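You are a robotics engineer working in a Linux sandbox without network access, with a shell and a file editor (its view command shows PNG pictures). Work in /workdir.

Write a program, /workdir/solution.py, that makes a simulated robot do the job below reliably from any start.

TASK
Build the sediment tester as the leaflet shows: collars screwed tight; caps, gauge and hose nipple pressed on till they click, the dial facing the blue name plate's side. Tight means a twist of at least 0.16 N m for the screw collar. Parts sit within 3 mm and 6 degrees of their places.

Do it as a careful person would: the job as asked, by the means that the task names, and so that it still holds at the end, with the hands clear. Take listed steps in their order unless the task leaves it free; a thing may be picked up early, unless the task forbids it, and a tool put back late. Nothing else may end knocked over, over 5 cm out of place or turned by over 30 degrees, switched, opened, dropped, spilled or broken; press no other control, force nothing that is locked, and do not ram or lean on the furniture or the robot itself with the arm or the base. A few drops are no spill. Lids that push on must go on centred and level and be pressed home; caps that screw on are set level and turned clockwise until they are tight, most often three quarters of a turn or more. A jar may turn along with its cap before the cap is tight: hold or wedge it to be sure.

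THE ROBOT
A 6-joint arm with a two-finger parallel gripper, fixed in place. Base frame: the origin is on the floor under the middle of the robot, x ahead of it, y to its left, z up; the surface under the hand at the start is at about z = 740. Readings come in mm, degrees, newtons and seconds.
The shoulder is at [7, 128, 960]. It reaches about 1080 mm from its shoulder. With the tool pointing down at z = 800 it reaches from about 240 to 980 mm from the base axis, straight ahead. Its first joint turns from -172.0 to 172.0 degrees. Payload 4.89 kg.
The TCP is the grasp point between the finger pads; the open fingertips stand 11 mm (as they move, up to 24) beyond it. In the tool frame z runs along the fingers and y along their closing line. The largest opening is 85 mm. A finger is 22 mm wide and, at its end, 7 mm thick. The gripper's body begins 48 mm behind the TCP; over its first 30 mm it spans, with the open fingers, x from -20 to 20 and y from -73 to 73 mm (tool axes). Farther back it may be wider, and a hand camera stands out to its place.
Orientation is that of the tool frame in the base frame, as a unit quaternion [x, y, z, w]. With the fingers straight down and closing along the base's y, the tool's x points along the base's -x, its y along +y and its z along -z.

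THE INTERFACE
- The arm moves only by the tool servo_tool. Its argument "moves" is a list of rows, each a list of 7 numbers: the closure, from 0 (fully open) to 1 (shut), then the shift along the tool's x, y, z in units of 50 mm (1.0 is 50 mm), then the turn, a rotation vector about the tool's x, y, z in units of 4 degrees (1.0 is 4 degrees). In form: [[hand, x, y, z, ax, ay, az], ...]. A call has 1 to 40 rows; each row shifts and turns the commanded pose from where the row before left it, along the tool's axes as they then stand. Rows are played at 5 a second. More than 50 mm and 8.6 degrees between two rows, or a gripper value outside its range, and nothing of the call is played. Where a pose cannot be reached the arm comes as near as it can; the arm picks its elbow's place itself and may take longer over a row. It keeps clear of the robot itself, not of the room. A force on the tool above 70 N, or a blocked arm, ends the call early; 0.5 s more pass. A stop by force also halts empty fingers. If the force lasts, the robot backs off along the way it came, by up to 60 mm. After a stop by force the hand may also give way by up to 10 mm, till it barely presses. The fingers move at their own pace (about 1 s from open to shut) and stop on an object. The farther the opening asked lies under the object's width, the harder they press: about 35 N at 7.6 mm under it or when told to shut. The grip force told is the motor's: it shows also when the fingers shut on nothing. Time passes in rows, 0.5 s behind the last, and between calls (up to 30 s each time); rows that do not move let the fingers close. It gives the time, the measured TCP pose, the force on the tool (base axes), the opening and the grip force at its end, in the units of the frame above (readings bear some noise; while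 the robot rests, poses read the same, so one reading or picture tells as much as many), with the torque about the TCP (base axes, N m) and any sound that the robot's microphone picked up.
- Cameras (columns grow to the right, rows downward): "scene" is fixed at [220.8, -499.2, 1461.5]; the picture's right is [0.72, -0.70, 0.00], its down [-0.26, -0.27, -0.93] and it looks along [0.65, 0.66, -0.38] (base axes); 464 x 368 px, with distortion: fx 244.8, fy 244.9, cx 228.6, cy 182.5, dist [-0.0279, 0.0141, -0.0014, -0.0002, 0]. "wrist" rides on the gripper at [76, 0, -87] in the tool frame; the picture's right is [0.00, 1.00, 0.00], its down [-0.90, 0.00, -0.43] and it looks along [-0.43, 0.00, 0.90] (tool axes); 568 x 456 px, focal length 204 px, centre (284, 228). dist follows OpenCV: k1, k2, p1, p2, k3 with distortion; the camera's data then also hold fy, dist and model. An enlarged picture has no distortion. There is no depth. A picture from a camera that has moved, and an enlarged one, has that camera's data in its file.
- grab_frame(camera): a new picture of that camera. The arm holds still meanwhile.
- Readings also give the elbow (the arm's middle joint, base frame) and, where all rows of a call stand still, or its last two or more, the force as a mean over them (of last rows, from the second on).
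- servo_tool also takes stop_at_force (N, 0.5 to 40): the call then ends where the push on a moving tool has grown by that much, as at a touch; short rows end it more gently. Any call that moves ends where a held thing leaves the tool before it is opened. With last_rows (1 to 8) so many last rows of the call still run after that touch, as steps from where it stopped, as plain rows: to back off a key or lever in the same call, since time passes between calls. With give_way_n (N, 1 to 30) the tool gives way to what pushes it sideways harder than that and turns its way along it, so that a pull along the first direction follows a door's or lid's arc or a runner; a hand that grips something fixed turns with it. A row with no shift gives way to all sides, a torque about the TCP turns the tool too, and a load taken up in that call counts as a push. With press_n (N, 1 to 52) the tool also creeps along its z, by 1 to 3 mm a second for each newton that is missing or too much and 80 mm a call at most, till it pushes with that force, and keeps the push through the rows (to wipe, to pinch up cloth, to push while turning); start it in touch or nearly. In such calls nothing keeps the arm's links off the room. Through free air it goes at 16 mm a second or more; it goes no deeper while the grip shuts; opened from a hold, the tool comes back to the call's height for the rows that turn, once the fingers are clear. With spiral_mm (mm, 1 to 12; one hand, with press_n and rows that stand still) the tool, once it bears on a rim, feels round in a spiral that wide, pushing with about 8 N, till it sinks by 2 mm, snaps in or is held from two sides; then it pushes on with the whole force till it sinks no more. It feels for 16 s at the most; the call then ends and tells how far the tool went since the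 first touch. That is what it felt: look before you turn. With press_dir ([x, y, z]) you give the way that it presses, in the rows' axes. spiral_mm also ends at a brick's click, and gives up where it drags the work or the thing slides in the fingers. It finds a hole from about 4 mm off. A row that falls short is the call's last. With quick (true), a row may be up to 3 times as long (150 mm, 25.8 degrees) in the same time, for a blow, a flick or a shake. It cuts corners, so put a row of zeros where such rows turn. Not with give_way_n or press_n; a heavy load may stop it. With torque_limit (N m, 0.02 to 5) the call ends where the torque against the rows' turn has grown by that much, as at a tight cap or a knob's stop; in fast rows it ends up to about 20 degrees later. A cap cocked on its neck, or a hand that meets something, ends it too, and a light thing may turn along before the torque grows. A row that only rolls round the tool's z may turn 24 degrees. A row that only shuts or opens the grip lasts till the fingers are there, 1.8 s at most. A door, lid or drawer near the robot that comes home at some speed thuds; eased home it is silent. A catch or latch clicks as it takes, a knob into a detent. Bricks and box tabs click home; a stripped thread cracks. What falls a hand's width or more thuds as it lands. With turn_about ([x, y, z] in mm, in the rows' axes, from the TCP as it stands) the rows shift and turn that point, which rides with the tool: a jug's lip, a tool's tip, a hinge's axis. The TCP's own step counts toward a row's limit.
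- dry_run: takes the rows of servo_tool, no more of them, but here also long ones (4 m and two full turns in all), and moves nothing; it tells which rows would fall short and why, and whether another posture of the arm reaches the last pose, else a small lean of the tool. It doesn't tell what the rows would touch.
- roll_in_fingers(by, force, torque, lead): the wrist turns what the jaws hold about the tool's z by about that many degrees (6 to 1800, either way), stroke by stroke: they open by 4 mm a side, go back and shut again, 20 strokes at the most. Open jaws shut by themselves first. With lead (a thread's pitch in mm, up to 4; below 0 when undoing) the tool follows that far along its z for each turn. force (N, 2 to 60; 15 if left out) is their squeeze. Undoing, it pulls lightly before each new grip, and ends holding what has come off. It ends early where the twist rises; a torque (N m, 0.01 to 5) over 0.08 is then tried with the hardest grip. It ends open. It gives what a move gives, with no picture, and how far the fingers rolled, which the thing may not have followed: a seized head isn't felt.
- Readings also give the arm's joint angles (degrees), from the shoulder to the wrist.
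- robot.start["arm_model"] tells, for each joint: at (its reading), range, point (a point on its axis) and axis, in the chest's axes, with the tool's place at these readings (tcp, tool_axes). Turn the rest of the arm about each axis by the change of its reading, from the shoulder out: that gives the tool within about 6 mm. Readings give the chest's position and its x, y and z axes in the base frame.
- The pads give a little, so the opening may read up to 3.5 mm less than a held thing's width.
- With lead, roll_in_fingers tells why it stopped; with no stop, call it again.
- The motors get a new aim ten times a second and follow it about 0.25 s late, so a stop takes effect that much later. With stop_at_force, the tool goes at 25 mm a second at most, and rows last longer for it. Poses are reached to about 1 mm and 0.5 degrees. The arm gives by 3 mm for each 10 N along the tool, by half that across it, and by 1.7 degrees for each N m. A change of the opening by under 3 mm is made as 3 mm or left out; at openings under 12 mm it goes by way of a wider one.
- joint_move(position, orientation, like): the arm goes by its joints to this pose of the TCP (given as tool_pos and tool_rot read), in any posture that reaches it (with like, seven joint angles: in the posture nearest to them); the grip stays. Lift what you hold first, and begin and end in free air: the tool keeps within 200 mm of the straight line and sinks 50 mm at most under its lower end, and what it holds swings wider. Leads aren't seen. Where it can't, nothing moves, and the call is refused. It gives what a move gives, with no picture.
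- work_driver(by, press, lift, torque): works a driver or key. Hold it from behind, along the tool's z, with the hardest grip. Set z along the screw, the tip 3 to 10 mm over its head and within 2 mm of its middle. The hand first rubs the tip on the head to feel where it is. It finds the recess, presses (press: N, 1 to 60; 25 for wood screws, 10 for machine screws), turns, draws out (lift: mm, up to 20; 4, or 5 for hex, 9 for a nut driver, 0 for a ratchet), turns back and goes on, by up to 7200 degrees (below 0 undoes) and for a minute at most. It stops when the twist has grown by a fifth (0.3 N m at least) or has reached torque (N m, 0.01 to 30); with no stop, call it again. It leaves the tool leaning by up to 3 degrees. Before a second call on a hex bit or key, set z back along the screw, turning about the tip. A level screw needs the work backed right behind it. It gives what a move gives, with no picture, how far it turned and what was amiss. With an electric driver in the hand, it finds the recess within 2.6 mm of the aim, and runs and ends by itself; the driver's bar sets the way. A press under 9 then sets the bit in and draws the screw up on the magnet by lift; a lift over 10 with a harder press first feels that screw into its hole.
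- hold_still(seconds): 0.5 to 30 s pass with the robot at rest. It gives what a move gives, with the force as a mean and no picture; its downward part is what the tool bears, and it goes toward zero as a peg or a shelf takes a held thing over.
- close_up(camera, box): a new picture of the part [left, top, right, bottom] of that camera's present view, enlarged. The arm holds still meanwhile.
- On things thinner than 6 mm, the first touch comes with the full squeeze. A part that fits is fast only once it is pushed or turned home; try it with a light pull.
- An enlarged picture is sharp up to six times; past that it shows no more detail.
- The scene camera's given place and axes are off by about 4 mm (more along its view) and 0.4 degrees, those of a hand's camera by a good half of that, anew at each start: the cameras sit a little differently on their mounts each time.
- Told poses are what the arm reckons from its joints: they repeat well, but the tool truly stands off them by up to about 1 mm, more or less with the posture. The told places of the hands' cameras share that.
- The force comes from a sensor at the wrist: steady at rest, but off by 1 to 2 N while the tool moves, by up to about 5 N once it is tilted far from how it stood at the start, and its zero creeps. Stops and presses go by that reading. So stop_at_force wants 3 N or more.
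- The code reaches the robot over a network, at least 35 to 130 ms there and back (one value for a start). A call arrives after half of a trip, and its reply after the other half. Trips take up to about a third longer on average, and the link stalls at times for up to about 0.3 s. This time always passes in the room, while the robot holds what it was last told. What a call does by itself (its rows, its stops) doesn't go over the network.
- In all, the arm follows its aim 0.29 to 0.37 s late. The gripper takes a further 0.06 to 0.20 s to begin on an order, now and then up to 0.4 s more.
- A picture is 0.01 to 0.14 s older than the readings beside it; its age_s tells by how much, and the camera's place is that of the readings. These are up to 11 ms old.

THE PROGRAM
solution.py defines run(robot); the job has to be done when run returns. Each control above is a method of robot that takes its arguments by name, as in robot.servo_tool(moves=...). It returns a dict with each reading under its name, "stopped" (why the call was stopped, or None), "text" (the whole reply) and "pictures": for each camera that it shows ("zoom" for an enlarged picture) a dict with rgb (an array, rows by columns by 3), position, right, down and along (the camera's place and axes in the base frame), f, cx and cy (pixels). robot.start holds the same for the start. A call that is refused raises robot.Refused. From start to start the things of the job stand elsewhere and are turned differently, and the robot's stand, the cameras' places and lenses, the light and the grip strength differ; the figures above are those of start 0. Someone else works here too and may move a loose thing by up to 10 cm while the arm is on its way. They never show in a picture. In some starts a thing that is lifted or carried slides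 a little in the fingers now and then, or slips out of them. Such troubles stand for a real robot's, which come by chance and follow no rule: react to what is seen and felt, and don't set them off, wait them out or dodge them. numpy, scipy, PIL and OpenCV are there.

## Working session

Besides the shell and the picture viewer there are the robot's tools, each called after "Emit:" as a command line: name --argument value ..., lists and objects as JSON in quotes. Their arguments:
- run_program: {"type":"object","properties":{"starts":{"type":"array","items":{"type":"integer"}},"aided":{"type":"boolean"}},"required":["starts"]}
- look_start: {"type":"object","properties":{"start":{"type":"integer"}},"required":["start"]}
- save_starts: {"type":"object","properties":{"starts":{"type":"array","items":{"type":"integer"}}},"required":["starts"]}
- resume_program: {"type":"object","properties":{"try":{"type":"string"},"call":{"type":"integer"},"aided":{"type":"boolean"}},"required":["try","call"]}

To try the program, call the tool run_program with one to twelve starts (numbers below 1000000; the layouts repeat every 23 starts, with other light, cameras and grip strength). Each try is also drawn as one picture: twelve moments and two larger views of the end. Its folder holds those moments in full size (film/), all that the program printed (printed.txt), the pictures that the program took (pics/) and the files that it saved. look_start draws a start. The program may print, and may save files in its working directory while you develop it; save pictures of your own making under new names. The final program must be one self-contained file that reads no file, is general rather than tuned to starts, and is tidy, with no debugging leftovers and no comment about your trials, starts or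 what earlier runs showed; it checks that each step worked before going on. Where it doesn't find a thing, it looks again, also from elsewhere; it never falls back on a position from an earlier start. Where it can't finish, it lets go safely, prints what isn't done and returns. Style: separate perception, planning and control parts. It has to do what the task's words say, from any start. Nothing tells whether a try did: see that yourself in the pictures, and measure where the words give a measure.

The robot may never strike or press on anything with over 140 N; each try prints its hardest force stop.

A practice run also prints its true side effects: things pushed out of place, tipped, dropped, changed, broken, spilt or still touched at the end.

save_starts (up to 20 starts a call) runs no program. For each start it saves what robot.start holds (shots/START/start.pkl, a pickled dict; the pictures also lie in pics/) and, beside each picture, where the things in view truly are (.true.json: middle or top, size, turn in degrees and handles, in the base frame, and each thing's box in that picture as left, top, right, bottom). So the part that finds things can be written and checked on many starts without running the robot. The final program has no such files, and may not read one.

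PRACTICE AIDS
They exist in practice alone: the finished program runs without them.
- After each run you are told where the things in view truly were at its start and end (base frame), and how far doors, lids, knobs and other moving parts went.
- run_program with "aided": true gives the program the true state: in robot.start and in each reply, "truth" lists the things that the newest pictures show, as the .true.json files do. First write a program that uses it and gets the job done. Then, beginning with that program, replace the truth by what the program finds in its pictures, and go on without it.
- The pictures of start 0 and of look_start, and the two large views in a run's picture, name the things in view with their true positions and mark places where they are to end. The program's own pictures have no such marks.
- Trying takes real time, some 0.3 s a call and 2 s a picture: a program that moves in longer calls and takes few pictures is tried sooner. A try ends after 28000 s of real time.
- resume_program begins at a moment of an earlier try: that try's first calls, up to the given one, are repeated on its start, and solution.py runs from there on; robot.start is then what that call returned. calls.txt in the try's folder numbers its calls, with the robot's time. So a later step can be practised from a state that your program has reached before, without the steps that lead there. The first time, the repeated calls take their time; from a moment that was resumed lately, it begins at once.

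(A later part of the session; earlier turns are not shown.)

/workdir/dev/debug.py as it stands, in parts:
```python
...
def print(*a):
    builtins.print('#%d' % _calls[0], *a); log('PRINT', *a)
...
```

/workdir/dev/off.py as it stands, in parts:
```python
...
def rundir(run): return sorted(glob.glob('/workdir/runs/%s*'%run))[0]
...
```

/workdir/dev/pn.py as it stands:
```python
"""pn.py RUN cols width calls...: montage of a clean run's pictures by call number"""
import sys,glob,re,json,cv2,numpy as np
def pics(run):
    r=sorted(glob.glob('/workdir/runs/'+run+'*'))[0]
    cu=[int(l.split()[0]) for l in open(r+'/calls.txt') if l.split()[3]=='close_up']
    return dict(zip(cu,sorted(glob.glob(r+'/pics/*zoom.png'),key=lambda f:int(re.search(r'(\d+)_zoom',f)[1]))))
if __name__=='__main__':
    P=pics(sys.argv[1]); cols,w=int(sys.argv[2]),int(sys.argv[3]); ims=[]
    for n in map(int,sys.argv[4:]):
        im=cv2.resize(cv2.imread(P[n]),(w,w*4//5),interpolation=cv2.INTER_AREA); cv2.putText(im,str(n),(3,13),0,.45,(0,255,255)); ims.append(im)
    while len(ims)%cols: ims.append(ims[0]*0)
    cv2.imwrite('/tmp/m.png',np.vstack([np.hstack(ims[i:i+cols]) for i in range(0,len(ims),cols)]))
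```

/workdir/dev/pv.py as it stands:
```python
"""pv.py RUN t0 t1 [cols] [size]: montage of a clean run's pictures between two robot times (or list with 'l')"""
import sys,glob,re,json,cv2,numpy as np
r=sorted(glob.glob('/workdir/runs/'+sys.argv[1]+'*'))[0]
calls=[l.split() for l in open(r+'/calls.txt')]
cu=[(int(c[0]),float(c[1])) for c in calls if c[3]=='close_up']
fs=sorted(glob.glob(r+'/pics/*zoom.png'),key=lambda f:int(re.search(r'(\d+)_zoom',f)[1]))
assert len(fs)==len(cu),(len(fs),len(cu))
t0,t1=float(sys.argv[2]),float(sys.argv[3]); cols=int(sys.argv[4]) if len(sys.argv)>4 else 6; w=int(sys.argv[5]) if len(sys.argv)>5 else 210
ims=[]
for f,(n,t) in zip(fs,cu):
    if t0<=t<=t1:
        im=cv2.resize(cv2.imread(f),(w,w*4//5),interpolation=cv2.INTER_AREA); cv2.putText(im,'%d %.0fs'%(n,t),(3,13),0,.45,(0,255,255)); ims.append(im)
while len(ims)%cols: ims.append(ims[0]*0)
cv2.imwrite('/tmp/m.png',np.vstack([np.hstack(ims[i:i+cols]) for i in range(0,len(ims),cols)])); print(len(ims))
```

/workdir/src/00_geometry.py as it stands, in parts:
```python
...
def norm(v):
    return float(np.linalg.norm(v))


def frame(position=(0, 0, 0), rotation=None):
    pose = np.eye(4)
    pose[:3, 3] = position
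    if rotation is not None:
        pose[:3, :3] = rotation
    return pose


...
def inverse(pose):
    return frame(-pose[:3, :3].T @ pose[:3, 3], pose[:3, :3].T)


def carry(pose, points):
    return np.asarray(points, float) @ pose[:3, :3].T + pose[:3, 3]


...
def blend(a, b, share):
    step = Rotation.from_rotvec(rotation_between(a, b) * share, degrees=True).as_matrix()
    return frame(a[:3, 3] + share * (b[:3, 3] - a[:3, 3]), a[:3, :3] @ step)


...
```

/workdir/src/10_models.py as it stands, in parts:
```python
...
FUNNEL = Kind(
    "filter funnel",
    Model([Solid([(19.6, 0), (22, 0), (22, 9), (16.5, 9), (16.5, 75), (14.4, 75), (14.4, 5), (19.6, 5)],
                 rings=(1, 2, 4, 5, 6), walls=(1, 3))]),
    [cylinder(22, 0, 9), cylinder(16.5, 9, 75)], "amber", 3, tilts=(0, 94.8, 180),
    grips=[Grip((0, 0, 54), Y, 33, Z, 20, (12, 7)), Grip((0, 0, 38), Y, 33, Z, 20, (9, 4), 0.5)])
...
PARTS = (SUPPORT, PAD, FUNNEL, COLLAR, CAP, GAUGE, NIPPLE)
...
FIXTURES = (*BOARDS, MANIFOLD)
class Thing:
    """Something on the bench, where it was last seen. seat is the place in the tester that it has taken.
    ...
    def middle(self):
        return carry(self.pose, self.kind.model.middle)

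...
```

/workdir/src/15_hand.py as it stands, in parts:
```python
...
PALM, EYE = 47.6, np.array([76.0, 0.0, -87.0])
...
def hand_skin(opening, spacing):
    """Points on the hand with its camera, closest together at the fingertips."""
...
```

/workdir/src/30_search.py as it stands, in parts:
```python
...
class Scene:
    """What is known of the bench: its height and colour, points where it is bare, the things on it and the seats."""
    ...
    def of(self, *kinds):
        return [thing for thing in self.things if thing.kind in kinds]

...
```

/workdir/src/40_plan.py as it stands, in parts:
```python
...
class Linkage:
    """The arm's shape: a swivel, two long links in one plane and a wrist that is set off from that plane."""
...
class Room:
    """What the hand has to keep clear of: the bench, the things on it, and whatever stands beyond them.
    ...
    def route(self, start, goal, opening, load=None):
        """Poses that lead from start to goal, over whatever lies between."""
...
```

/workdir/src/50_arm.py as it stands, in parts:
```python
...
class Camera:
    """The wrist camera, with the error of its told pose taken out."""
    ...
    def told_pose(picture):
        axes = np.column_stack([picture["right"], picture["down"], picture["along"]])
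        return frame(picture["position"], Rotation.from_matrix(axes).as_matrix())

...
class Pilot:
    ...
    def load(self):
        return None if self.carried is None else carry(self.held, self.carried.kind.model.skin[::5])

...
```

View /tmp/m0.png

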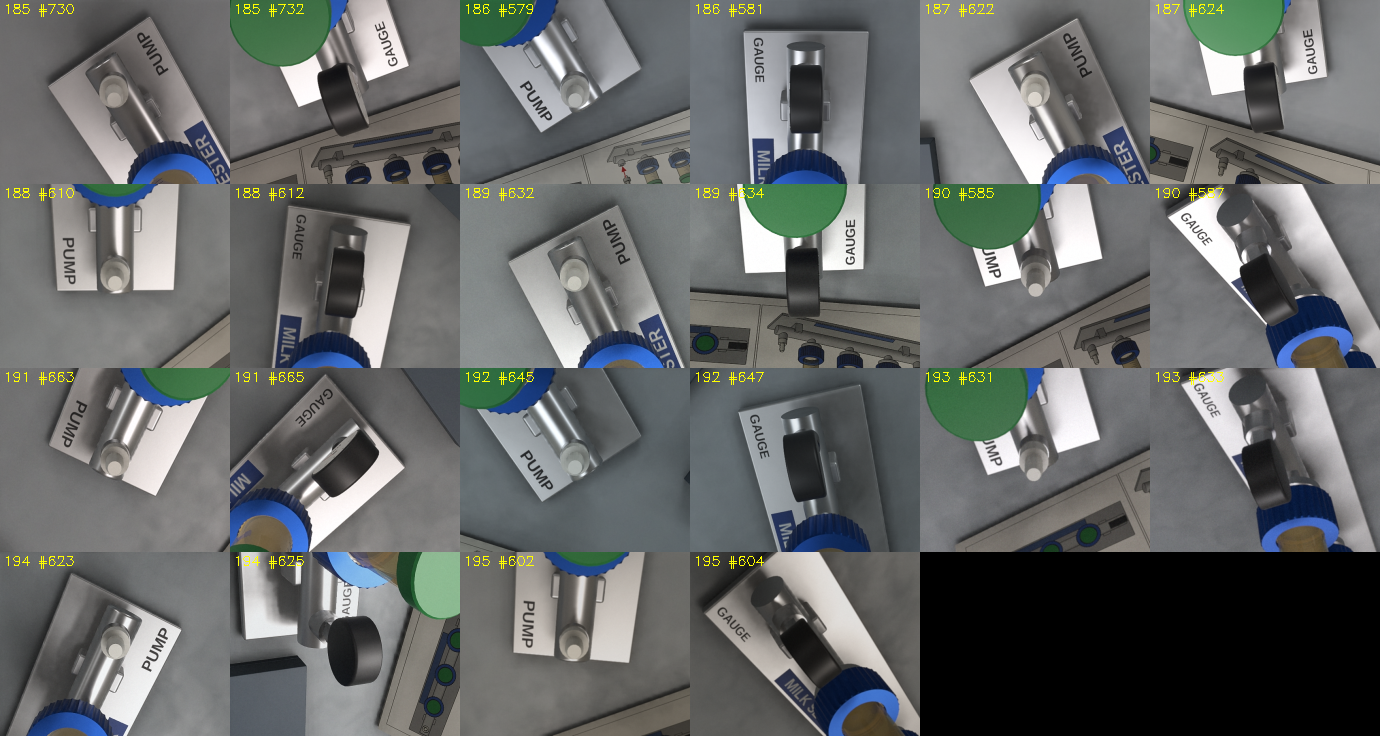

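View /tmp/m1.png

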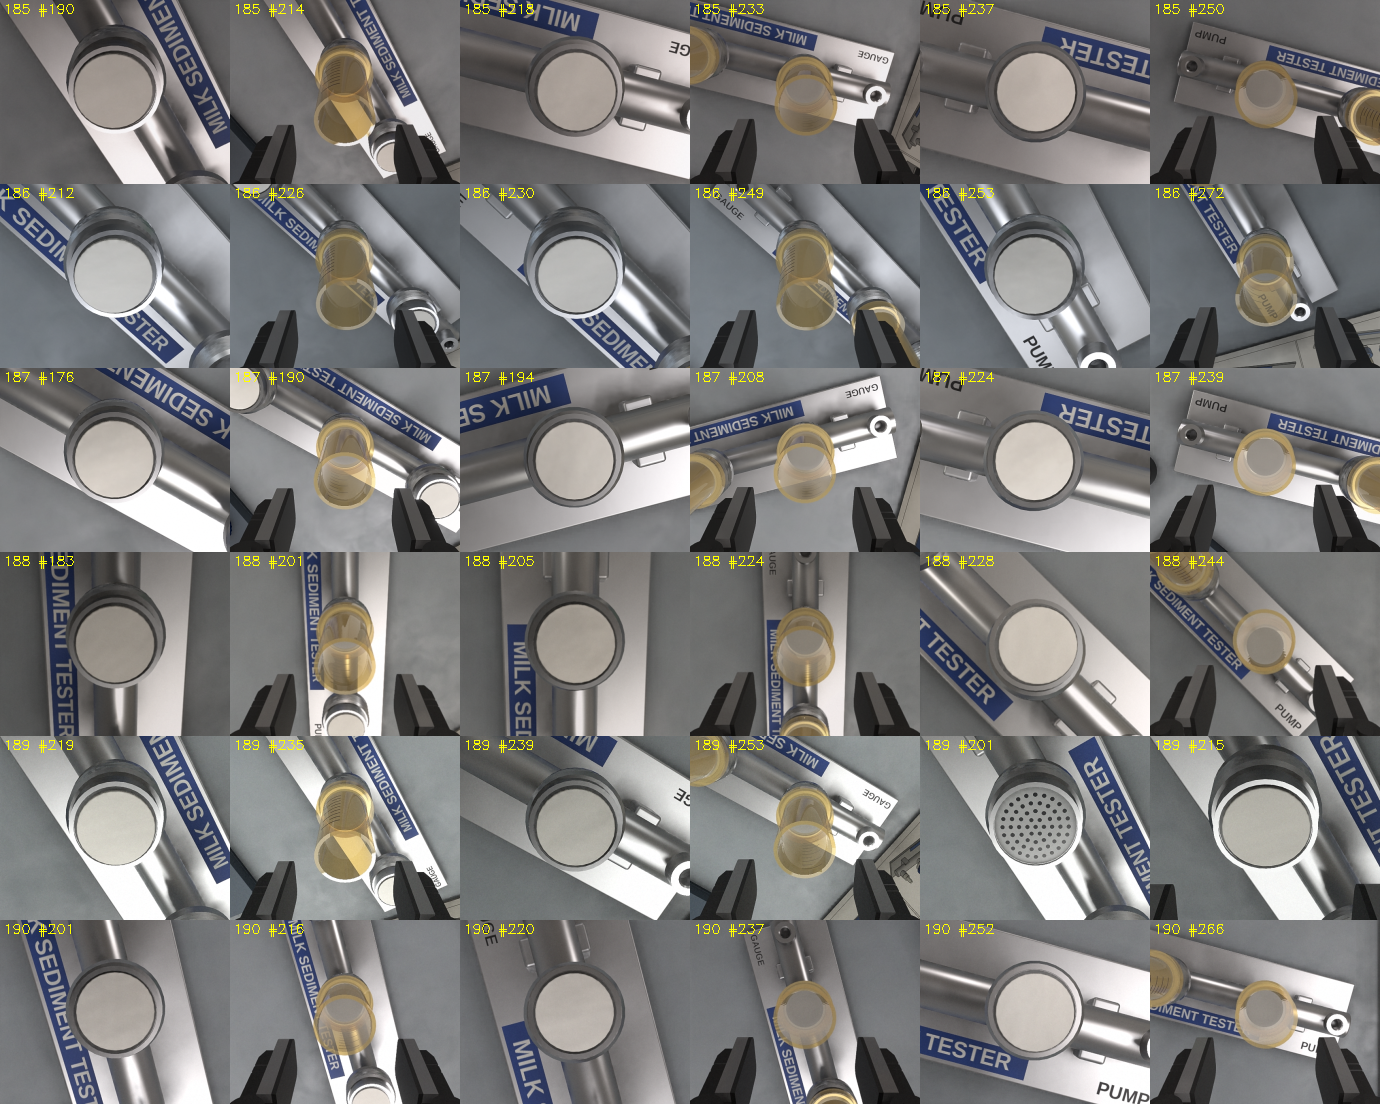

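View /tmp/m2.png

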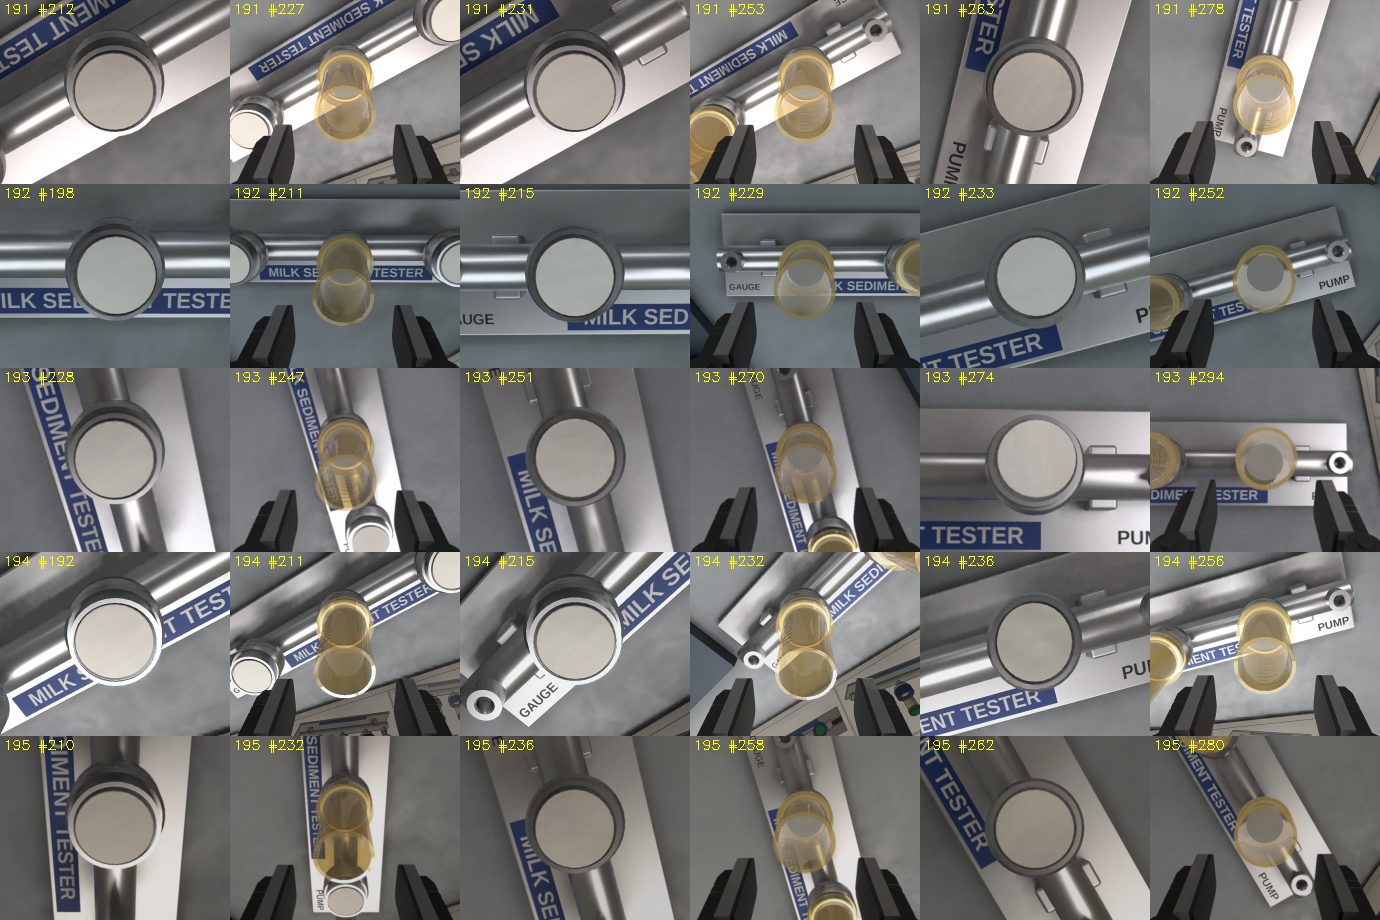

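```bash
cd /workdir && i=0; while read r a b; do python3 dev/pv.py 058_start$r $a $b 40 150 >/dev/null; python3 - <<E
import cv2
im=cv2.imread('/tmp/m.png')[:120,:1350].copy(); cv2.putText(im,'$r',(3,115),0,.6,(0,0,255),2); cv2.imwrite('/tmp/t$i.png',im)
E
i=$((i+1)); done <<X
185 1040 1110
186 205 270
187 360 410
189 432 490
190 430 480
191 152 220
191 1180 1260
192 140 210
194 905 980
X
python3 -c "
import cv2,numpy as np
cv2.imwrite('/tmp/m.png',np.vstack([cv2.imread('/tmp/t%d.png'%c) for c in range(9)]))"
python3 - <<'E'
import sys,glob,json,numpy as np
sys.path.insert(0,'/workdir/dev'); from pn import pics
for r in sorted(glob.glob('/workdir/runs/05[78]_*')):
    C=[l.split() for l in open(r+'/calls.txt')]; t={int(c[0]):float(c[1]) for c in C}; ks=[int(c[0]) for c in C if c[3]=='close_up']
    out=[]
    for a,b in zip(ks,ks[1:]):
        d=[round(t[k]-t[k-1],1) for k in range(a+1,b)]
        if a>0.6*ks[-1] and len(d)>=6 and d[-4]>3 and 1.1<d[-5]<2.2 and d[-3]<2.2 and d[-1]<2.3 and 1.2<d[-2]<4 and len(d)<15: out.append(len(d))
    print(r[-3:],out)
E
```

```text
173 [6, 6, 6, 6]
174 [6, 6, 6, 6]
175 [6, 6, 6, 6]
176 [6, 6, 6, 6]
177 [6, 6, 6, 8, 6]
178 [6, 6, 6, 6]
179 [6, 6, 6, 6]
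180 [6, 6, 6, 6]
181 [6, 6, 6, 6]
182 [6, 6, 6, 6]
183 [6, 6, 6, 6]
184 [6, 6, 6, 6]
185 [6, 6, 6, 6]
186 [6, 6, 6, 6]
187 [6, 6, 6, 6]
188 [6, 6, 6, 6]
189 [6, 6, 6, 6]
190 [6, 6, 6, 6]
191 [6, 6, 6, 6]
192 [6, 6, 6, 6]
193 [6, 6, 6, 6]
194 [6, 6, 11, 6, 6]
195 [6, 6, 6, 6]
```

View /tmp/m.png

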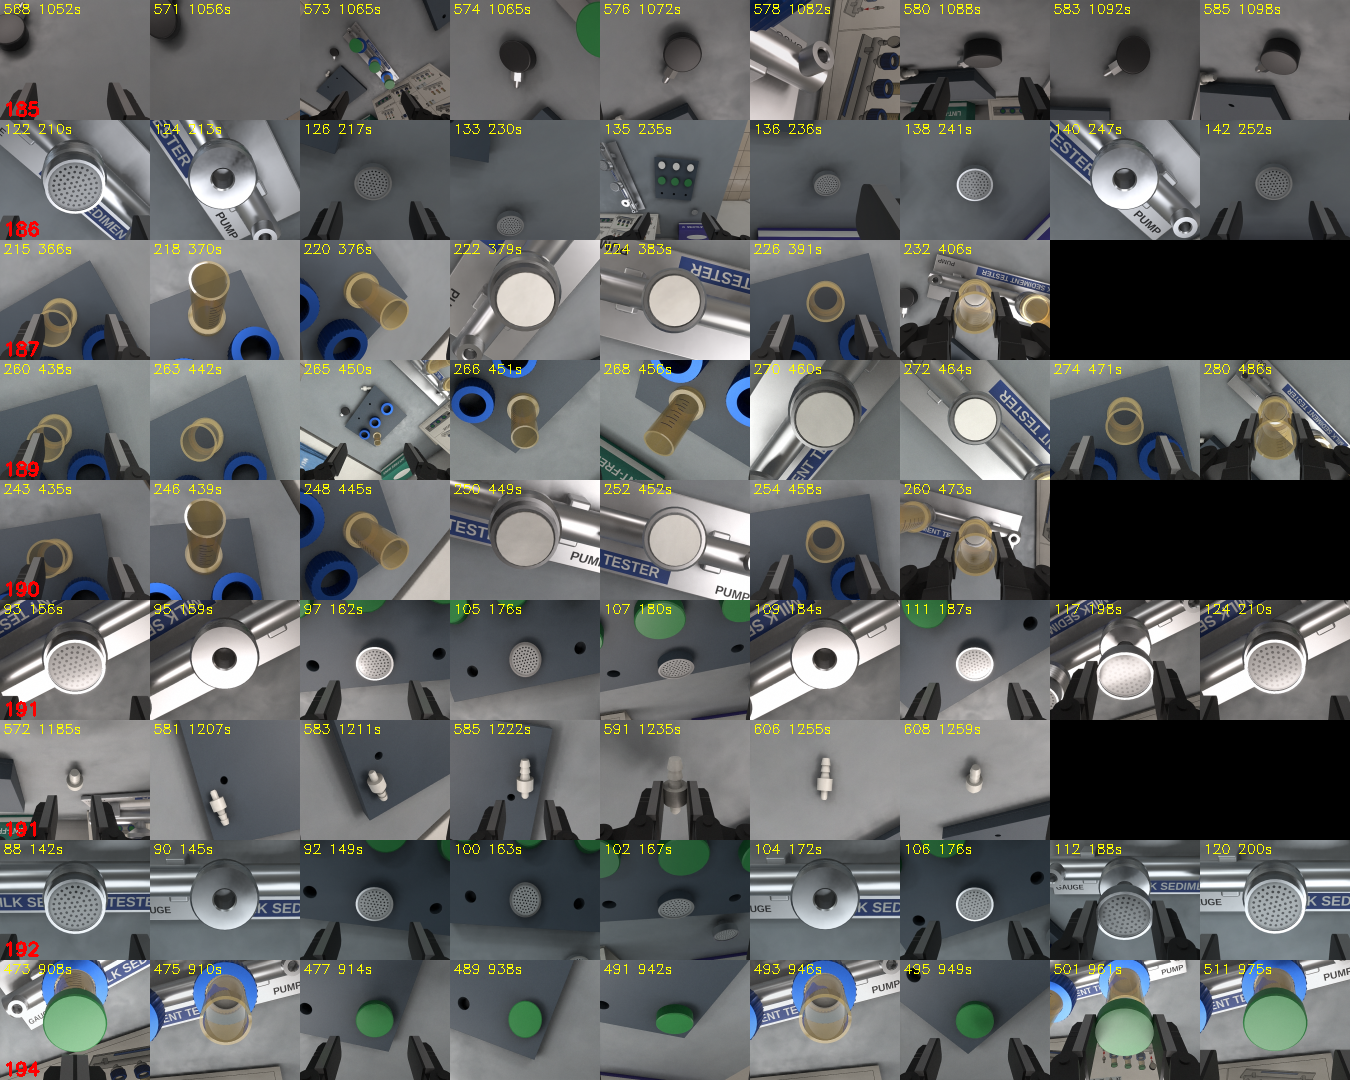

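```bash
cd /workdir && python3 - <<'E'
import sys,glob,json,numpy as np,cv2
sys.path.insert(0,'/workdir/dev'); from pn import pics
def aim(run,k,z):
    P=pics(run); c=json.load(open(P[k][:-3]+'json')); h,w=cv2.imread(P[k]).shape[:2]
    d=np.array(c['along'])+np.array(c['right'])*(w/2-c['cx'])/c['f']+np.array(c['down'])*(h/2-c['cy'])/c['f']; p=np.array(c['position'])
    return (p+d*(z-p[2])/d[2]).round(0)[:2]
for run,ks,z,true in (('058_start187',(215,226),797,(1044,97)),('058_start189',(260,274),797,(1006,145)),('058_start190',(243,254),797,(1067,27)),('058_start186',(126,142),752,(353,721)),('058_start185',(568,580,585),749,None),('057_start183',(513,522),749,None),('057_start177',(425,437),766,(449,464))):
    print(run,[aim(run,k,z) for k in ks],'true at start',true)
for r in sorted(glob.glob('/workdir/runs/05[78]_*')):
    C=[l.split() for l in open(r+'/calls.txt')]; t={int(c[0]):float(c[1]) for c in C}; ks=[int(c[0]) for c in C if c[3]=='close_up']
    out=[]
    for a,b in zip(ks,ks[1:]):
        d=[round(t[k]-t[k-1],1) for k in range(a+1,b)]
        if a>0.7*ks[-1] and 13<=len(d)<=22 and d[-5]>3 and 1.1<d[-6]<2.2 and d[-4]<2.2 and d[-2]<2.3 and 1.2<d[-3]<4: out.append(len(d))
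    print(r[-3:],out,end='; ')
E
```

```text
058_start187 [array([1044.,  100.]), array([1017.,  113.])] true at start (1044, 97)
058_start189 [array([1007.,  144.]), array([978., 156.])] true at start (1006, 145)
058_start190 [array([1068.,   24.]), array([1044.,   43.])] true at start (1067, 27)
058_start186 [array([350., 724.]), array([404., 758.])] true at start (353, 721)
058_start185 [array([679., -55.]), array([719.,  20.]), array([711.,  18.])] true at start None
057_start183 [array([725., -28.]), array([724., -26.])] true at start None
057_start177 [array([452., 461.]), array([500., 488.])] true at start (449, 464)
173 [14]; 174 [14]; 175 [14]; 176 [14]; 177 [14]; 178 [14]; 179 [14]; 180 [14]; 181 [14]; 182 [14]; 183 [14]; 184 [14]; 185 [14]; 186 [14]; 187 [14]; 188 [14]; 189 [14]; 190 [14]; 191 [14]; 192 [14]; 193 [14]; 194 [14]; 195 [14]; 
```

```bash
cd /workdir && sed -n '192,217p' runs/058_start187/calls.txt | tr '\n' ';'; echo; sed -n '250,262p' runs/058_start189/calls.txt | tr '\n' ';'; echo; sed -n '235,245p' runs/058_start190/calls.txt | tr '\n' ';'; cp solution.py dev/clean_058.py; cat > solution.py <<'E'
def run(robot):
    reply = robot.grab_frame(camera="scene")
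    print(reply["tool_pos"], [(t.get("name"), t.get("middle")) for t in reply.get("truth", []) if "funnel" in str(t.get("name"))])
E
```

```text
192 318.0 s close_up;193 321.0 s servo_tool;194 321.1 s close_up;195 325.9 s servo_tool;196 326.0 s close_up;197 328.8 s servo_tool;198 330.6 s servo_tool;199 332.4 s servo_tool;200 334.0 s servo_tool;201 339.1 s servo_tool;202 339.3 s close_up;203 341.3 s servo_tool;204 342.5 s servo_tool;205 345.1 s servo_tool;206 346.6 s servo_tool;207 348.7 s servo_tool;208 348.8 s close_up;209 351.8 s servo_tool;210 352.0 s close_up;211 355.1 s servo_tool;212 355.2 s close_up;213 364.3 s servo_tool;214 365.9 s servo_tool;215 366.0 s close_up;216 367.8 s hold_still;217 369.6 s servo_tool;
250 418.9 s servo_tool;251 420.4 s servo_tool;252 422.2 s servo_tool;253 422.3 s close_up;254 425.2 s servo_tool;255 425.3 s close_up;256 427.9 s servo_tool;257 427.9 s close_up;258 436.9 s servo_tool;259 437.8 s servo_tool;260 437.8 s close_up;261 439.5 s hold_still;262 441.4 s servo_tool;
235 418.6 s servo_tool;236 420.6 s servo_tool;237 420.7 s close_up;238 423.3 s servo_tool;239 423.4 s close_up;240 427.6 s servo_tool;241 427.7 s close_up;242 435.1 s servo_tool;243 435.2 s close_up;244 436.9 s hold_still;245 438.7 s servo_tool;
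```

Emit:
resume_program --try "058_start187" --call 212 --aided true

```text
start 187: the program crashed; ended at 355 s after 1 calls; force stops 0; side effects: none; picture: runs/059_start187/film.png
truly, at the start (base frame, mm): tester manifold middle [732.0, 296.0, 780.0], turned -109.0 degrees; pad support middle [421.0, 741.0, 752.0], turned -179.0 degrees; cotton pad middle [377.0, 561.0, 771.0], turned -45.0 degrees; filter funnel middle [924.0, 217.0, 797.0], turned -45.0 degrees; pad support middle [527.0, 615.0, 758.0], turned -45.0 degrees; cotton pad middle [425.0, 513.0, 771.0], turned -45.0 degrees; filter funnel middle [984.0, 157.0, 797.0], turned -45.0 degrees; pad support middle [575.0, 567.0, 758.0], turned -45.0 degrees; cotton pad middle [473.0, 465.0, 771.0], turned -45.0 degrees; filter funnel middle [1044.0, 97.0, 797.0], turned -45.0 degrees; screw collar middle [873.0, 166.0, 774.0], turned -45.0 degrees; dust cap middle [428.0, 612.0, 766.0], turned -45.0 degrees; screw collar middle [933.0, 106.0, 774.0], turned -45.0 degrees; dust cap middle [476.0, 564.0, 766.0], turned -45.0 degrees; screw collar middle [993.0, 46.0, 774.0], turned -45.0 degrees; dust cap middle [524.0, 516.0, 766.0], turned -45.0 degrees
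truly, at the end (base frame, mm): tester manifold middle [732.0, 296.0, 780.0], turned -109.0 degrees; pad support middle [704.0, 211.0, 818.0], turned 133.0 degrees; cotton pad middle [704.0, 211.0, 830.0], turned -94.0 degrees; filter funnel middle [732.0, 296.0, 863.0], turned 87.0 degrees; filter funnel middle [761.0, 381.0, 863.0], turned 71.0 degrees; filter funnel middle [1044.0, 97.0, 797.0], turned -45.0 degrees; screw collar middle [873.0, 166.0, 774.0], turned -45.0 degrees; dust cap middle [428.0, 612.0, 766.0], turned -45.0 degrees; screw collar middle [933.0, 106.0, 774.0], turned -45.0 degrees; dust cap middle [476.0, 564.0, 766.0], turned -45.0 degrees; screw collar middle [993.0, 46.0, 774.0], turned -45.0 degrees; dust cap middle [524.0, 516.0, 766.0], turned -45.0 degrees; vacuum gauge middle [725.0, 68.0, 749.0], turned -104.0 degrees; hose nipple middle [874.0, -38.0, 749.0], turned -99.0 degrees; funnel board middle [933.0, 106.0, 750.0], turned -45.0 degrees; leaflet middle [866.0, 583.0, 873.0], turned -46.0 degrees
Traceback (most recent call last):
  File "solution.py", line 3, in run
    print(reply["tool_pos"], [(t.get("name"), t.get("middle")) for t in reply.get("truth", []) if "funnel" in str(t.get("name"))])
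          ~~~~~^^^^^^^^^^^^
KeyError: 'tool_pos'
```

Emit:
resume_program --try "058_start187" --call 213 --aided true

```text
start 187: the program crashed; ended at 364 s after 1 calls; force stops 0; side effects: none; picture: runs/060_start187/film.png
truly, at the start (base frame, mm): tester manifold middle [732.0, 296.0, 780.0], turned -109.0 degrees; pad support middle [421.0, 741.0, 752.0], turned -179.0 degrees; cotton pad middle [377.0, 561.0, 771.0], turned -45.0 degrees; filter funnel middle [924.0, 217.0, 797.0], turned -45.0 degrees; pad support middle [527.0, 615.0, 758.0], turned -45.0 degrees; cotton pad middle [425.0, 513.0, 771.0], turned -45.0 degrees; filter funnel middle [984.0, 157.0, 797.0], turned -45.0 degrees; pad support middle [575.0, 567.0, 758.0], turned -45.0 degrees; cotton pad middle [473.0, 465.0, 771.0], turned -45.0 degrees; filter funnel middle [1044.0, 97.0, 797.0], turned -45.0 degrees; screw collar middle [873.0, 166.0, 774.0], turned -45.0 degrees; dust cap middle [428.0, 612.0, 766.0], turned -45.0 degrees; screw collar middle [933.0, 106.0, 774.0], turned -45.0 degrees; dust cap middle [476.0, 564.0, 766.0], turned -45.0 degrees; screw collar middle [993.0, 46.0, 774.0], turned -45.0 degrees; dust cap middle [524.0, 516.0, 766.0], turned -45.0 degrees
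truly, at the end (base frame, mm): tester manifold middle [732.0, 296.0, 780.0], turned -109.0 degrees; pad support middle [704.0, 211.0, 818.0], turned 133.0 degrees; cotton pad middle [704.0, 211.0, 830.0], turned -94.0 degrees; filter funnel middle [732.0, 296.0, 863.0], turned 87.0 degrees; filter funnel middle [761.0, 381.0, 863.0], turned 71.0 degrees; filter funnel middle [1018.0, 110.0, 797.0], turned -46.0 degrees; screw collar middle [873.0, 166.0, 774.0], turned -45.0 degrees; dust cap middle [428.0, 612.0, 766.0], turned -45.0 degrees; screw collar middle [933.0, 106.0, 774.0], turned -45.0 degrees; dust cap middle [476.0, 564.0, 766.0], turned -45.0 degrees; screw collar middle [993.0, 46.0, 774.0], turned -45.0 degrees; dust cap middle [524.0, 516.0, 766.0], turned -45.0 degrees; vacuum gauge middle [725.0, 68.0, 749.0], turned -104.0 degrees; hose nipple middle [874.0, -38.0, 749.0], turned -99.0 degrees; funnel board middle [933.0, 106.0, 750.0], turned -45.0 degrees; wipes pack middle [1276.0, 258.0, 777.0], turned -45.0 degrees
Traceback (most recent call last):
  File "solution.py", line 3, in run
    print(reply["tool_pos"], [(t.get("name"), t.get("middle")) for t in reply.get("truth", []) if "funnel" in str(t.get("name"))])
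          ~~~~~^^^^^^^^^^^^
KeyError: 'tool_pos'
```

```bash
cd /workdir && cp dev/clean_058.py solution.py && cmp solution.py dev/clean_057.py && ls runs/060_start187 runs/060_start187/film runs/060_start187/pics; cat runs/060_start187/pics/*scene*.json | head -c 600; echo; grep -n "def go\b" -A42 src/50_arm.py; grep -n "^LIFT\|STAND_OFF *=\|^STAND_OFF\|LIFT *[,=]" src/40_plan.py | head -3
```

```text
runs/060_start187:
calls.txt
film
film.png
pics
printed.txt
solution.py

runs/060_start187/film:
00_355s.png
01_355s.png
02_355s.png
03_364s.png
04_364s.png
05_364s.png
06_364s.png
07_364s.png
08_364s.png
09_364s.png
10_364s.png
11_364s.png

runs/060_start187/pics:
253_scene.json
253_scene.png
{"position": [51.0, 500.0, 1301.2], "right": [0.0296, -0.9996, 0.0], "down": [-0.5996, -0.0178, -0.8001], "along": [0.7998, 0.0237, -0.5998], "f": 179.3, "cx": 228.6, "cy": 182.5, "fy": 179.4, "dist": [-0.0279, 0.0141, -0.0014, -0.0002, 0], "model": "radial", "age_s": 0.029}
173:    def go(self, tool, opening=None):
174-        """Takes the tool through free air to a pose, with the fingers going to an opening on the way."""
175-        arm = self.arm
176-        if opening is not None:
177-            arm.ask_opening(opening)
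178-        self.move(self.room().route(arm.aim, tool, max(arm.opening, opening or 0), self.load), rest=2)
179-        if norm(arm.position - tool[:3, 3]) > 1.3 or norm(rotation_between(arm.pose, tool)) > 0.9:
180-            arm.aim = arm.pose.copy()
181-
182-    def reach(self, tool):
183-        """Takes the open hand to a pose, if one is given. Returns whether it got there."""
184-        try:
185-            if tool is not None:
186-                self.go(tool, 85)
187-        except OutOfReach:
188-            return False
189-        return tool is not None
190-
191-    def go_to_see(self, point, distances, slants, tools=None, besides=None):
192-        """Brings the camera to see a point, the hand turned like one of the tools. Returns whether it could.
193-
194-        The first distances and slants are preferred; besides is an eye to keep away from.
195-        """
196-        outward = bearing(point - self.linkage.base)
197-        tools = tools or [tool_down(point, outward, lean) @ turn(Z, roll) for lean in (0, 30) for roll in range(0, 360, 15)]
198-        poses, costs = zip(*((self.camera.facing(tool, point, distance, slant), i + j) for tool in tools
199-                             for (i, distance), (j, slant) in itertools.product(enumerate(distances), enumerate(slants))))
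200-        return self.reach(self.room().viewpoint(np.array(poses), np.array(costs), point, self.arm.aim, besides))
208:STAND_OFF, LIFT, HOVER = 50.0, 25.0, 14.0
268:        take = best_stop(room, takes[i], take_costs[i], width, LIFT, left - leave_costs[i] - least)
```

```bash
cd /workdir && grep -n "def route" -B1 -A32 src/40_plan.py; grep -n "class Room" -A32 src/40_plan.py; grep -n "^EYE\|^CAMERA\|^MOUNT" src/*.py; sed -n 1,30p dev/off.py
```

```text
108-
109:    def route(self, start, goal, opening, load=None):
110-        """Poses that lead from start to goal, over whatever lies between."""
111-        linkage = self.linkage
112-        rolls = linkage.roll(start), linkage.roll(goal)
113-        count = int(max(norm(goal[:3, 3] - start[:3, 3]) / 40, abs(rolls[1] - rolls[0]) / 7.5,
114-                        norm(rotation_between(start, goal)) / 7.5)) + 1
115-        polar = np.array([(bearing(p), norm(p[:2]), p[2]) for p in (start[:3, 3] - linkage.base, goal[:3, 3] - linkage.base)])
116-        line = []
117-        for share in np.linspace(0, 1, count + 1):
118-            angle, radius, height = (1 - share, share) @ polar
119-            tool = with_axis(linkage.base + radius * heading(angle) + height * Z, (1 - share) * start[:3, 2] + share * goal[:3, 2])
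120-            line.append(linkage.rolled(tool, np.interp(share, (0, 1), rolls)))
121-        ends = self.clearance([start, goal], opening, load, 8.0)
122-        best, best_slack = None, -np.inf
123-        for height in np.arange(min(start[2, 3], goal[2, 3]), self.bench + self.BOWL_DEPTH + 80, 20):
124-            raised = [linkage.within_reach(shifted(pose, max(height - pose[2, 3], 0) * Z)) for pose in line]
125-            path = [start] + raised + [goal]
126-            checks = np.array([a + share * (b - a) for a, b in zip(path, path[1:])
127-                               for share in np.linspace(0, 1, int(norm(b[:3, 3] - a[:3, 3]) / 20) + 2)[1:]])
128-            wanted = np.full(len(checks), 22.0)
129-            for end, gap in zip((start, goal), ends):
130-                turned = np.linalg.norm(checks[:, :3, :3] - end[:3, :3], axis=(1, 2))
131-                away = np.linalg.norm(checks[:, :2, 3] - end[:2, 3], axis=1) + 50 * turned
132-                wanted = np.minimum(wanted, min(gap, 10) - 1 + 0.6 * away)
133-            slack = (self.clearance(checks, opening, load, 8.0) - wanted).min()
134-            if slack > best_slack:
135-                best, best_slack = path, slack
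136-            if slack >= 0:
137-                break
138-        return [b for a, b in zip(best, best[1:]) if np.abs(b - a).max() > 1e-3] or [goal]
139-
140-    def hidden(self, eyes, point):
141-        """For each eye, the share of a small level patch round the point that things hide from it."""
58:class Room:
59-    """What the hand has to keep clear of: the bench, the things on it, and whatever stands beyond them.
60-
61-    Beyond the ground between the robot and what has been seen, the hand keeps inside a bowl that widens upward.
62-    """
63-
64-    CELL, CELLS, FAR = 6.0, 440, 30.0
65-    BOWL_SLOPE, BOWL_DEPTH, HOUSING = 0.55, 290.0, 78.0
66-
67-    def __init__(self, linkage, scene, without=None):
68-        self.linkage, self.bench = linkage, scene.bench
69-        self.blocks = [block for thing in scene.things if thing is not without for block in thing.blocks]
70-        ground = np.zeros((self.CELLS, self.CELLS), np.uint8)
71-        patches = [(carry(thing.pose, thing.kind.model.skin), 15 if thing.kind in FIXTURES or thing.seat else 45)
72-                   for thing in scene.things]
73-        for points, margin in patches + [(point, 55) for point in scene.bare]:
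74-            hull = cv2.convexHull(self.cells(np.vstack([points, linkage.base])))
75-            cv2.fillConvexPoly(ground, hull, 1)
76-            cv2.polylines(ground, [hull], True, 1, int(2 * margin / self.CELL))
77-        ground = cv2.morphologyEx(ground, cv2.MORPH_CLOSE, cv2.getStructuringElement(cv2.MORPH_ELLIPSE, (21, 21)))
78-        beyond = np.minimum(cv2.distanceTransform(1 - ground, cv2.DIST_L2, 5), self.CELLS) * self.CELL
79-        self.bowl = np.minimum(beyond / self.BOWL_SLOPE, self.BOWL_DEPTH) + scene.bench
80-
81-    def cells(self, points):
82-        return np.clip(np.round(points[..., :2] / self.CELL) + self.CELLS // 2, 0, self.CELLS - 1).astype(np.int32)
83-
84-    def floor(self, points):
85-        cells = self.cells(points)
86-        return self.bowl[cells[..., 1], cells[..., 0]]
87-
88-    def gaps(self, points, floor, far):
89-        """The least distance to a floor or a thing for each set of points (sets by points by 3), up to far."""
90-        gaps = np.minimum((points[..., 2] - floor).min(1), far)
import sys,glob,pickle,json
G={}
exec(compile(''.join(open(f).read() for f in sorted(glob.glob('/workdir/src/*.py'))),'solution','exec'),G)
globals().update(G)
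np.set_printoptions(precision=2,suppress=True,linewidth=150)
def oldview(n,d='runs/006_start0',dt=(1.5,-.8,3.1)):
    p=pickle.load(open(f'/workdir/{d}/{n}.pkl','rb')); t,R=p['tool']
    return View(p['rgb'],frame(p['position']+R@np.array(dt),np.column_stack([p['right'],p['down'],p['along']])),p['f'],p['cx'],p['cy'],frame(t,R),p['w'])
def draw(v,items,crop=None,sc=1,text=''):
    im=(255*(v.rgb[:,:,::-1]/255.)**.7).astype(np.uint8).copy()
    if sc!=1: im=cv2.resize(im,None,fx=sc,fy=sc,interpolation=cv2.INTER_CUBIC if sc>1 else cv2.INTER_AREA)
    for m,T in items:
        P,_=visible_edges(v,m,T)
        for u in (v.project(carry(T,P))+.5)*sc-.5:
            cv2.circle(im,tuple(np.round(u*8).astype(int)),6,(0,0,255),-1,cv2.LINE_AA,3)
    if text: cv2.putText(im,text,(3,13),0,.45,(0,255,255))
    return im
def sheet(ims,cols,f='/tmp/m.png'):
    h=max(i.shape[0] for i in ims); w=max(i.shape[1] for i in ims)
    M=np.zeros(((len(ims)+cols-1)//cols*h,cols*w,3),np.uint8)
    for k,i in enumerate(ims): M[k//cols*h:k//cols*h+i.shape[0],k%cols*w:k%cols*w+i.shape[1]]=i
    cv2.imwrite(f,M)
def rundir(run): return sorted(glob.glob('/workdir/runs/%s*'%run))[0]
def rv(run,i,error=None):
    d=pickle.load(open(rundir(run)+'/v/%03d.pkl'%i,'rb'))
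    pose=d['pose'] if error is None else d['pose']@inverse(d['error'])@error
    v=View(cv2.imdecode(d['png'],1),pose,d['f'],*d['c'],d['tool'],d['w']); v.error=d['error']; v.id=i; return v
def survey(s):
    out=[]
    for f in sorted(glob.glob(f'/workdir/runs/005_start{s}/pics/*zoom.png')):
```

```bash
cd /workdir && grep -n "def clearance" -A12 src/40_plan.py; grep -n "EYE" src/15_hand.py src/50_arm.py | head -5; grep -n "pickle" dev/debug.py; grep -n "class Linkage" -A12 src/40_plan.py; grep -n "def room" -A4 src/50_arm.py; grep -n "class Camera" -A16 src/50_arm.py
```

```text
99:    def clearance(self, tools, opening, load=None, spacing=4.0):
100-        """The least distance to anything for each tool pose; load are the tool-frame points of what is held."""
101-        tools = np.asarray(tools)
102-        skin = hand_skin(int(round(opening)), spacing)
103-        skin = skin if load is None else np.vstack([skin, load])
104-        points = skin @ tools[:, :3, :3].transpose(0, 2, 1) + tools[:, None, :3, 3]
105-        housings = self.linkage.posture(tools)[2]
106-        return np.minimum(self.gaps(points, self.floor(points), self.FAR),
107-                          self.gaps(housings, self.floor(housings), self.FAR + self.HOUSING) - self.HOUSING)
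108-
109-    def route(self, start, goal, opening, load=None):
110-        """Poses that lead from start to goal, over whatever lies between."""
111-        linkage = self.linkage
src/15_hand.py:22:PALM, EYE = 47.6, np.array([76.0, 0.0, -87.0])
4:import pickle, os, builtins, time, base64, traceback
24:    pickle.dump(dict(png=cv2.imencode('.png', v.rgb)[1], pose=v.pose, f=v.f, c=v.centre + .5, tool=v.tool, w=v.opening, error=self.error, call=_calls[0]), open('v/%03d.pkl' % v.id, 'wb'))
42:    with open('v/%03d.rec' % view.id, 'ab') as f: pickle.dump(k, f)
124:    pickle.dump(dict(bench=sc.bench, grey=sc.grey, bare=sc.bare.astype(np.float32), things=[(t.kind.name, t.pose, idx(t.seat)) for t in sc.things], flags=[(t.propped, t.trusted) for t in sc.things],
172:        d = pickle.loads(base64.b64decode(STATE)); _calls[0], _views[0] = d['calls'], d['views']; _cur['call'] = _calls[0]
7:class Linkage:
8-    """The arm's shape: a swivel, two long links in one plane and a wrist that is set off from that plane."""
9-
10-    ROLL_LIMIT, LEAN_LIMIT = 168.0, 62.0
11-
12-    def __init__(self, start):
13-        model = start["arm_model"]
14-        base, shoulder, _, elbow, knuckle, bend, flange = np.array(model["point"], float)
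15-        side, bend_axis = np.array(model["axis"], float)[[1, 5]]
16-        wrist = bend + bend_axis * ((flange - bend) @ bend_axis)
17-        self.base = base + start["chest position"]
18-        self.reach = norm(np.cross(elbow - shoulder, side)) + norm(np.cross(knuckle - elbow, side)) - 9
19-        self.offset, self.link, self.hand = (bend - base) @ side, norm(wrist - bend), norm(model["tcp"] - wrist)
157:    def room(self, without=None):
158-        return Room(self.linkage, self.scene, without or self.carried)
159-
160-    def check_hold(self):
161-        if self.carried is not None and not self.arm.holds:
102:class Camera:
103-    """The wrist camera, with the error of its told pose taken out."""
104-
105-    def __init__(self, robot, arm):
106-        self.robot, self.arm = robot, arm
107-        picture = robot.start["pictures"]["wrist"]
108-        self.f, self.centre = picture["f"], np.array([picture["cx"], picture["cy"]])
109-        self.size = np.array(picture["rgb"].shape[1::-1], float)
110-        self.mount = inverse(arm.pose) @ self.told_pose(picture)
111-        self.sightings = 1
112-        self.error = np.eye(4)
113-
114-    @staticmethod
115-    def told_pose(picture):
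116-        axes = np.column_stack([picture["right"], picture["down"], picture["along"]])
117-        return frame(picture["position"], Rotation.from_matrix(axes).as_matrix())
118-
```

```bash
cd /workdir && cat > /tmp/rt.py <<'E'
import sys; sys.path.insert(0,'/workdir/dev')
from off import *
from pn import pics
start=pickle.load(open(sorted(glob.glob('/workdir/shots/*/start.pkl'))[0],'rb'))
L=Linkage(start); mount=frame(EYE,Rotation.from_matrix(np.column_stack([[0,1,0],[-.9,0,-.43],[-.43,0,.9]])).as_matrix())
def tool(run,k): return Camera.told_pose(json.load(open(pics(run)[k][:-3]+'json')))@inverse(mount)
for run,old,a,b,true in (('058_start187','054_start164',212,215,(1044,97)),('058_start189','054_start166',257,260,(1006,145)),('058_start190','054_start167',241,243,(1067,27))):
    d=pickle.load(open(rundir(old)+'/s08.pkl','rb')); sc=Scene(); sc.bench=d['bench']; sc.bare=d['bare']
    K={k.name:k for k in (*FIXTURES,*PARTS)}; sc.things=[Thing(K[n],p) for n,p,_ in d['things'] if n in K]
    f=min(sc.of(FUNNEL),key=lambda t:norm(t.middle[:2]-true)); A,B=tool(run,a),tool(run,b)
    path=[A]+Room(L,sc).route(A,B,85)
    fine=[blend(p,q,s) for p,q in zip(path,path[1:]) for s in np.linspace(0,1,6)]
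    pts=carry(f.pose,FUNNEL.model.skin); from scipy.spatial import cKDTree; T=cKDTree(pts); sk=hand_skin(85,4.0)
    g=np.array([T.query(carry(p,sk))[0].min() for p in fine])
    print(run,'funnel',f.middle,'least gap of the hand on the route %.0f mm, at the end %.0f'%(g.min(),g[-1]),'lowest tcp',min(p[2,3] for p in fine).round())
E
python3 /tmp/rt.py
```

```text
058_start187 funnel [1045.14   96.77  798.48] least gap of the hand on the route 37 mm, at the end 37 lowest tcp 870.0
058_start189 funnel [1006.34  144.89  796.78] least gap of the hand on the route 35 mm, at the end 39 lowest tcp 869.0
058_start190 funnel [1070.07   26.93  798.37] least gap of the hand on the route 43 mm, at the end 43 lowest tcp 870.0
```

```bash
cd /workdir && cmp solution.py runs/058_start195/solution.py && cmp solution.py runs/057_start173/solution.py && python3 -m py_compile solution.py && echo "solution.py is the file that ran on 173-195" && grep -c "#" solution.py && grep -n "#" solution.py | grep -v "====" | head -20
```

```text
solution.py is the file that ran on 173-195
26
17:# Geometry
112:# Part models
317:# Each part has z along its axis, pointing up once it is fitted. Its origin is the middle
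318:# of the face that it is fitted by, or of the shoulder above its stem.
355:# The gauge's dial looks along its -y.
374:# The funnel board has two empty holes on the side that faces the robot; they take the gauge's and the nipple's stems.
378:# The manifold has its origin on the bench, x toward the pump port and the name plate on the -y side.
442:# In the leaflet's order. A pad is let go where the fingertips meet the support's rim; a collar, on top of its thread.
538:# Perception
1099:# A pad's faint edges say little about how far off it is.
1307:# Planning
1473:            # Only its stem shows how a gauge lies in the fingers, so holds that hide it from the camera cost more.
1648:# Control
1848:# The job
```

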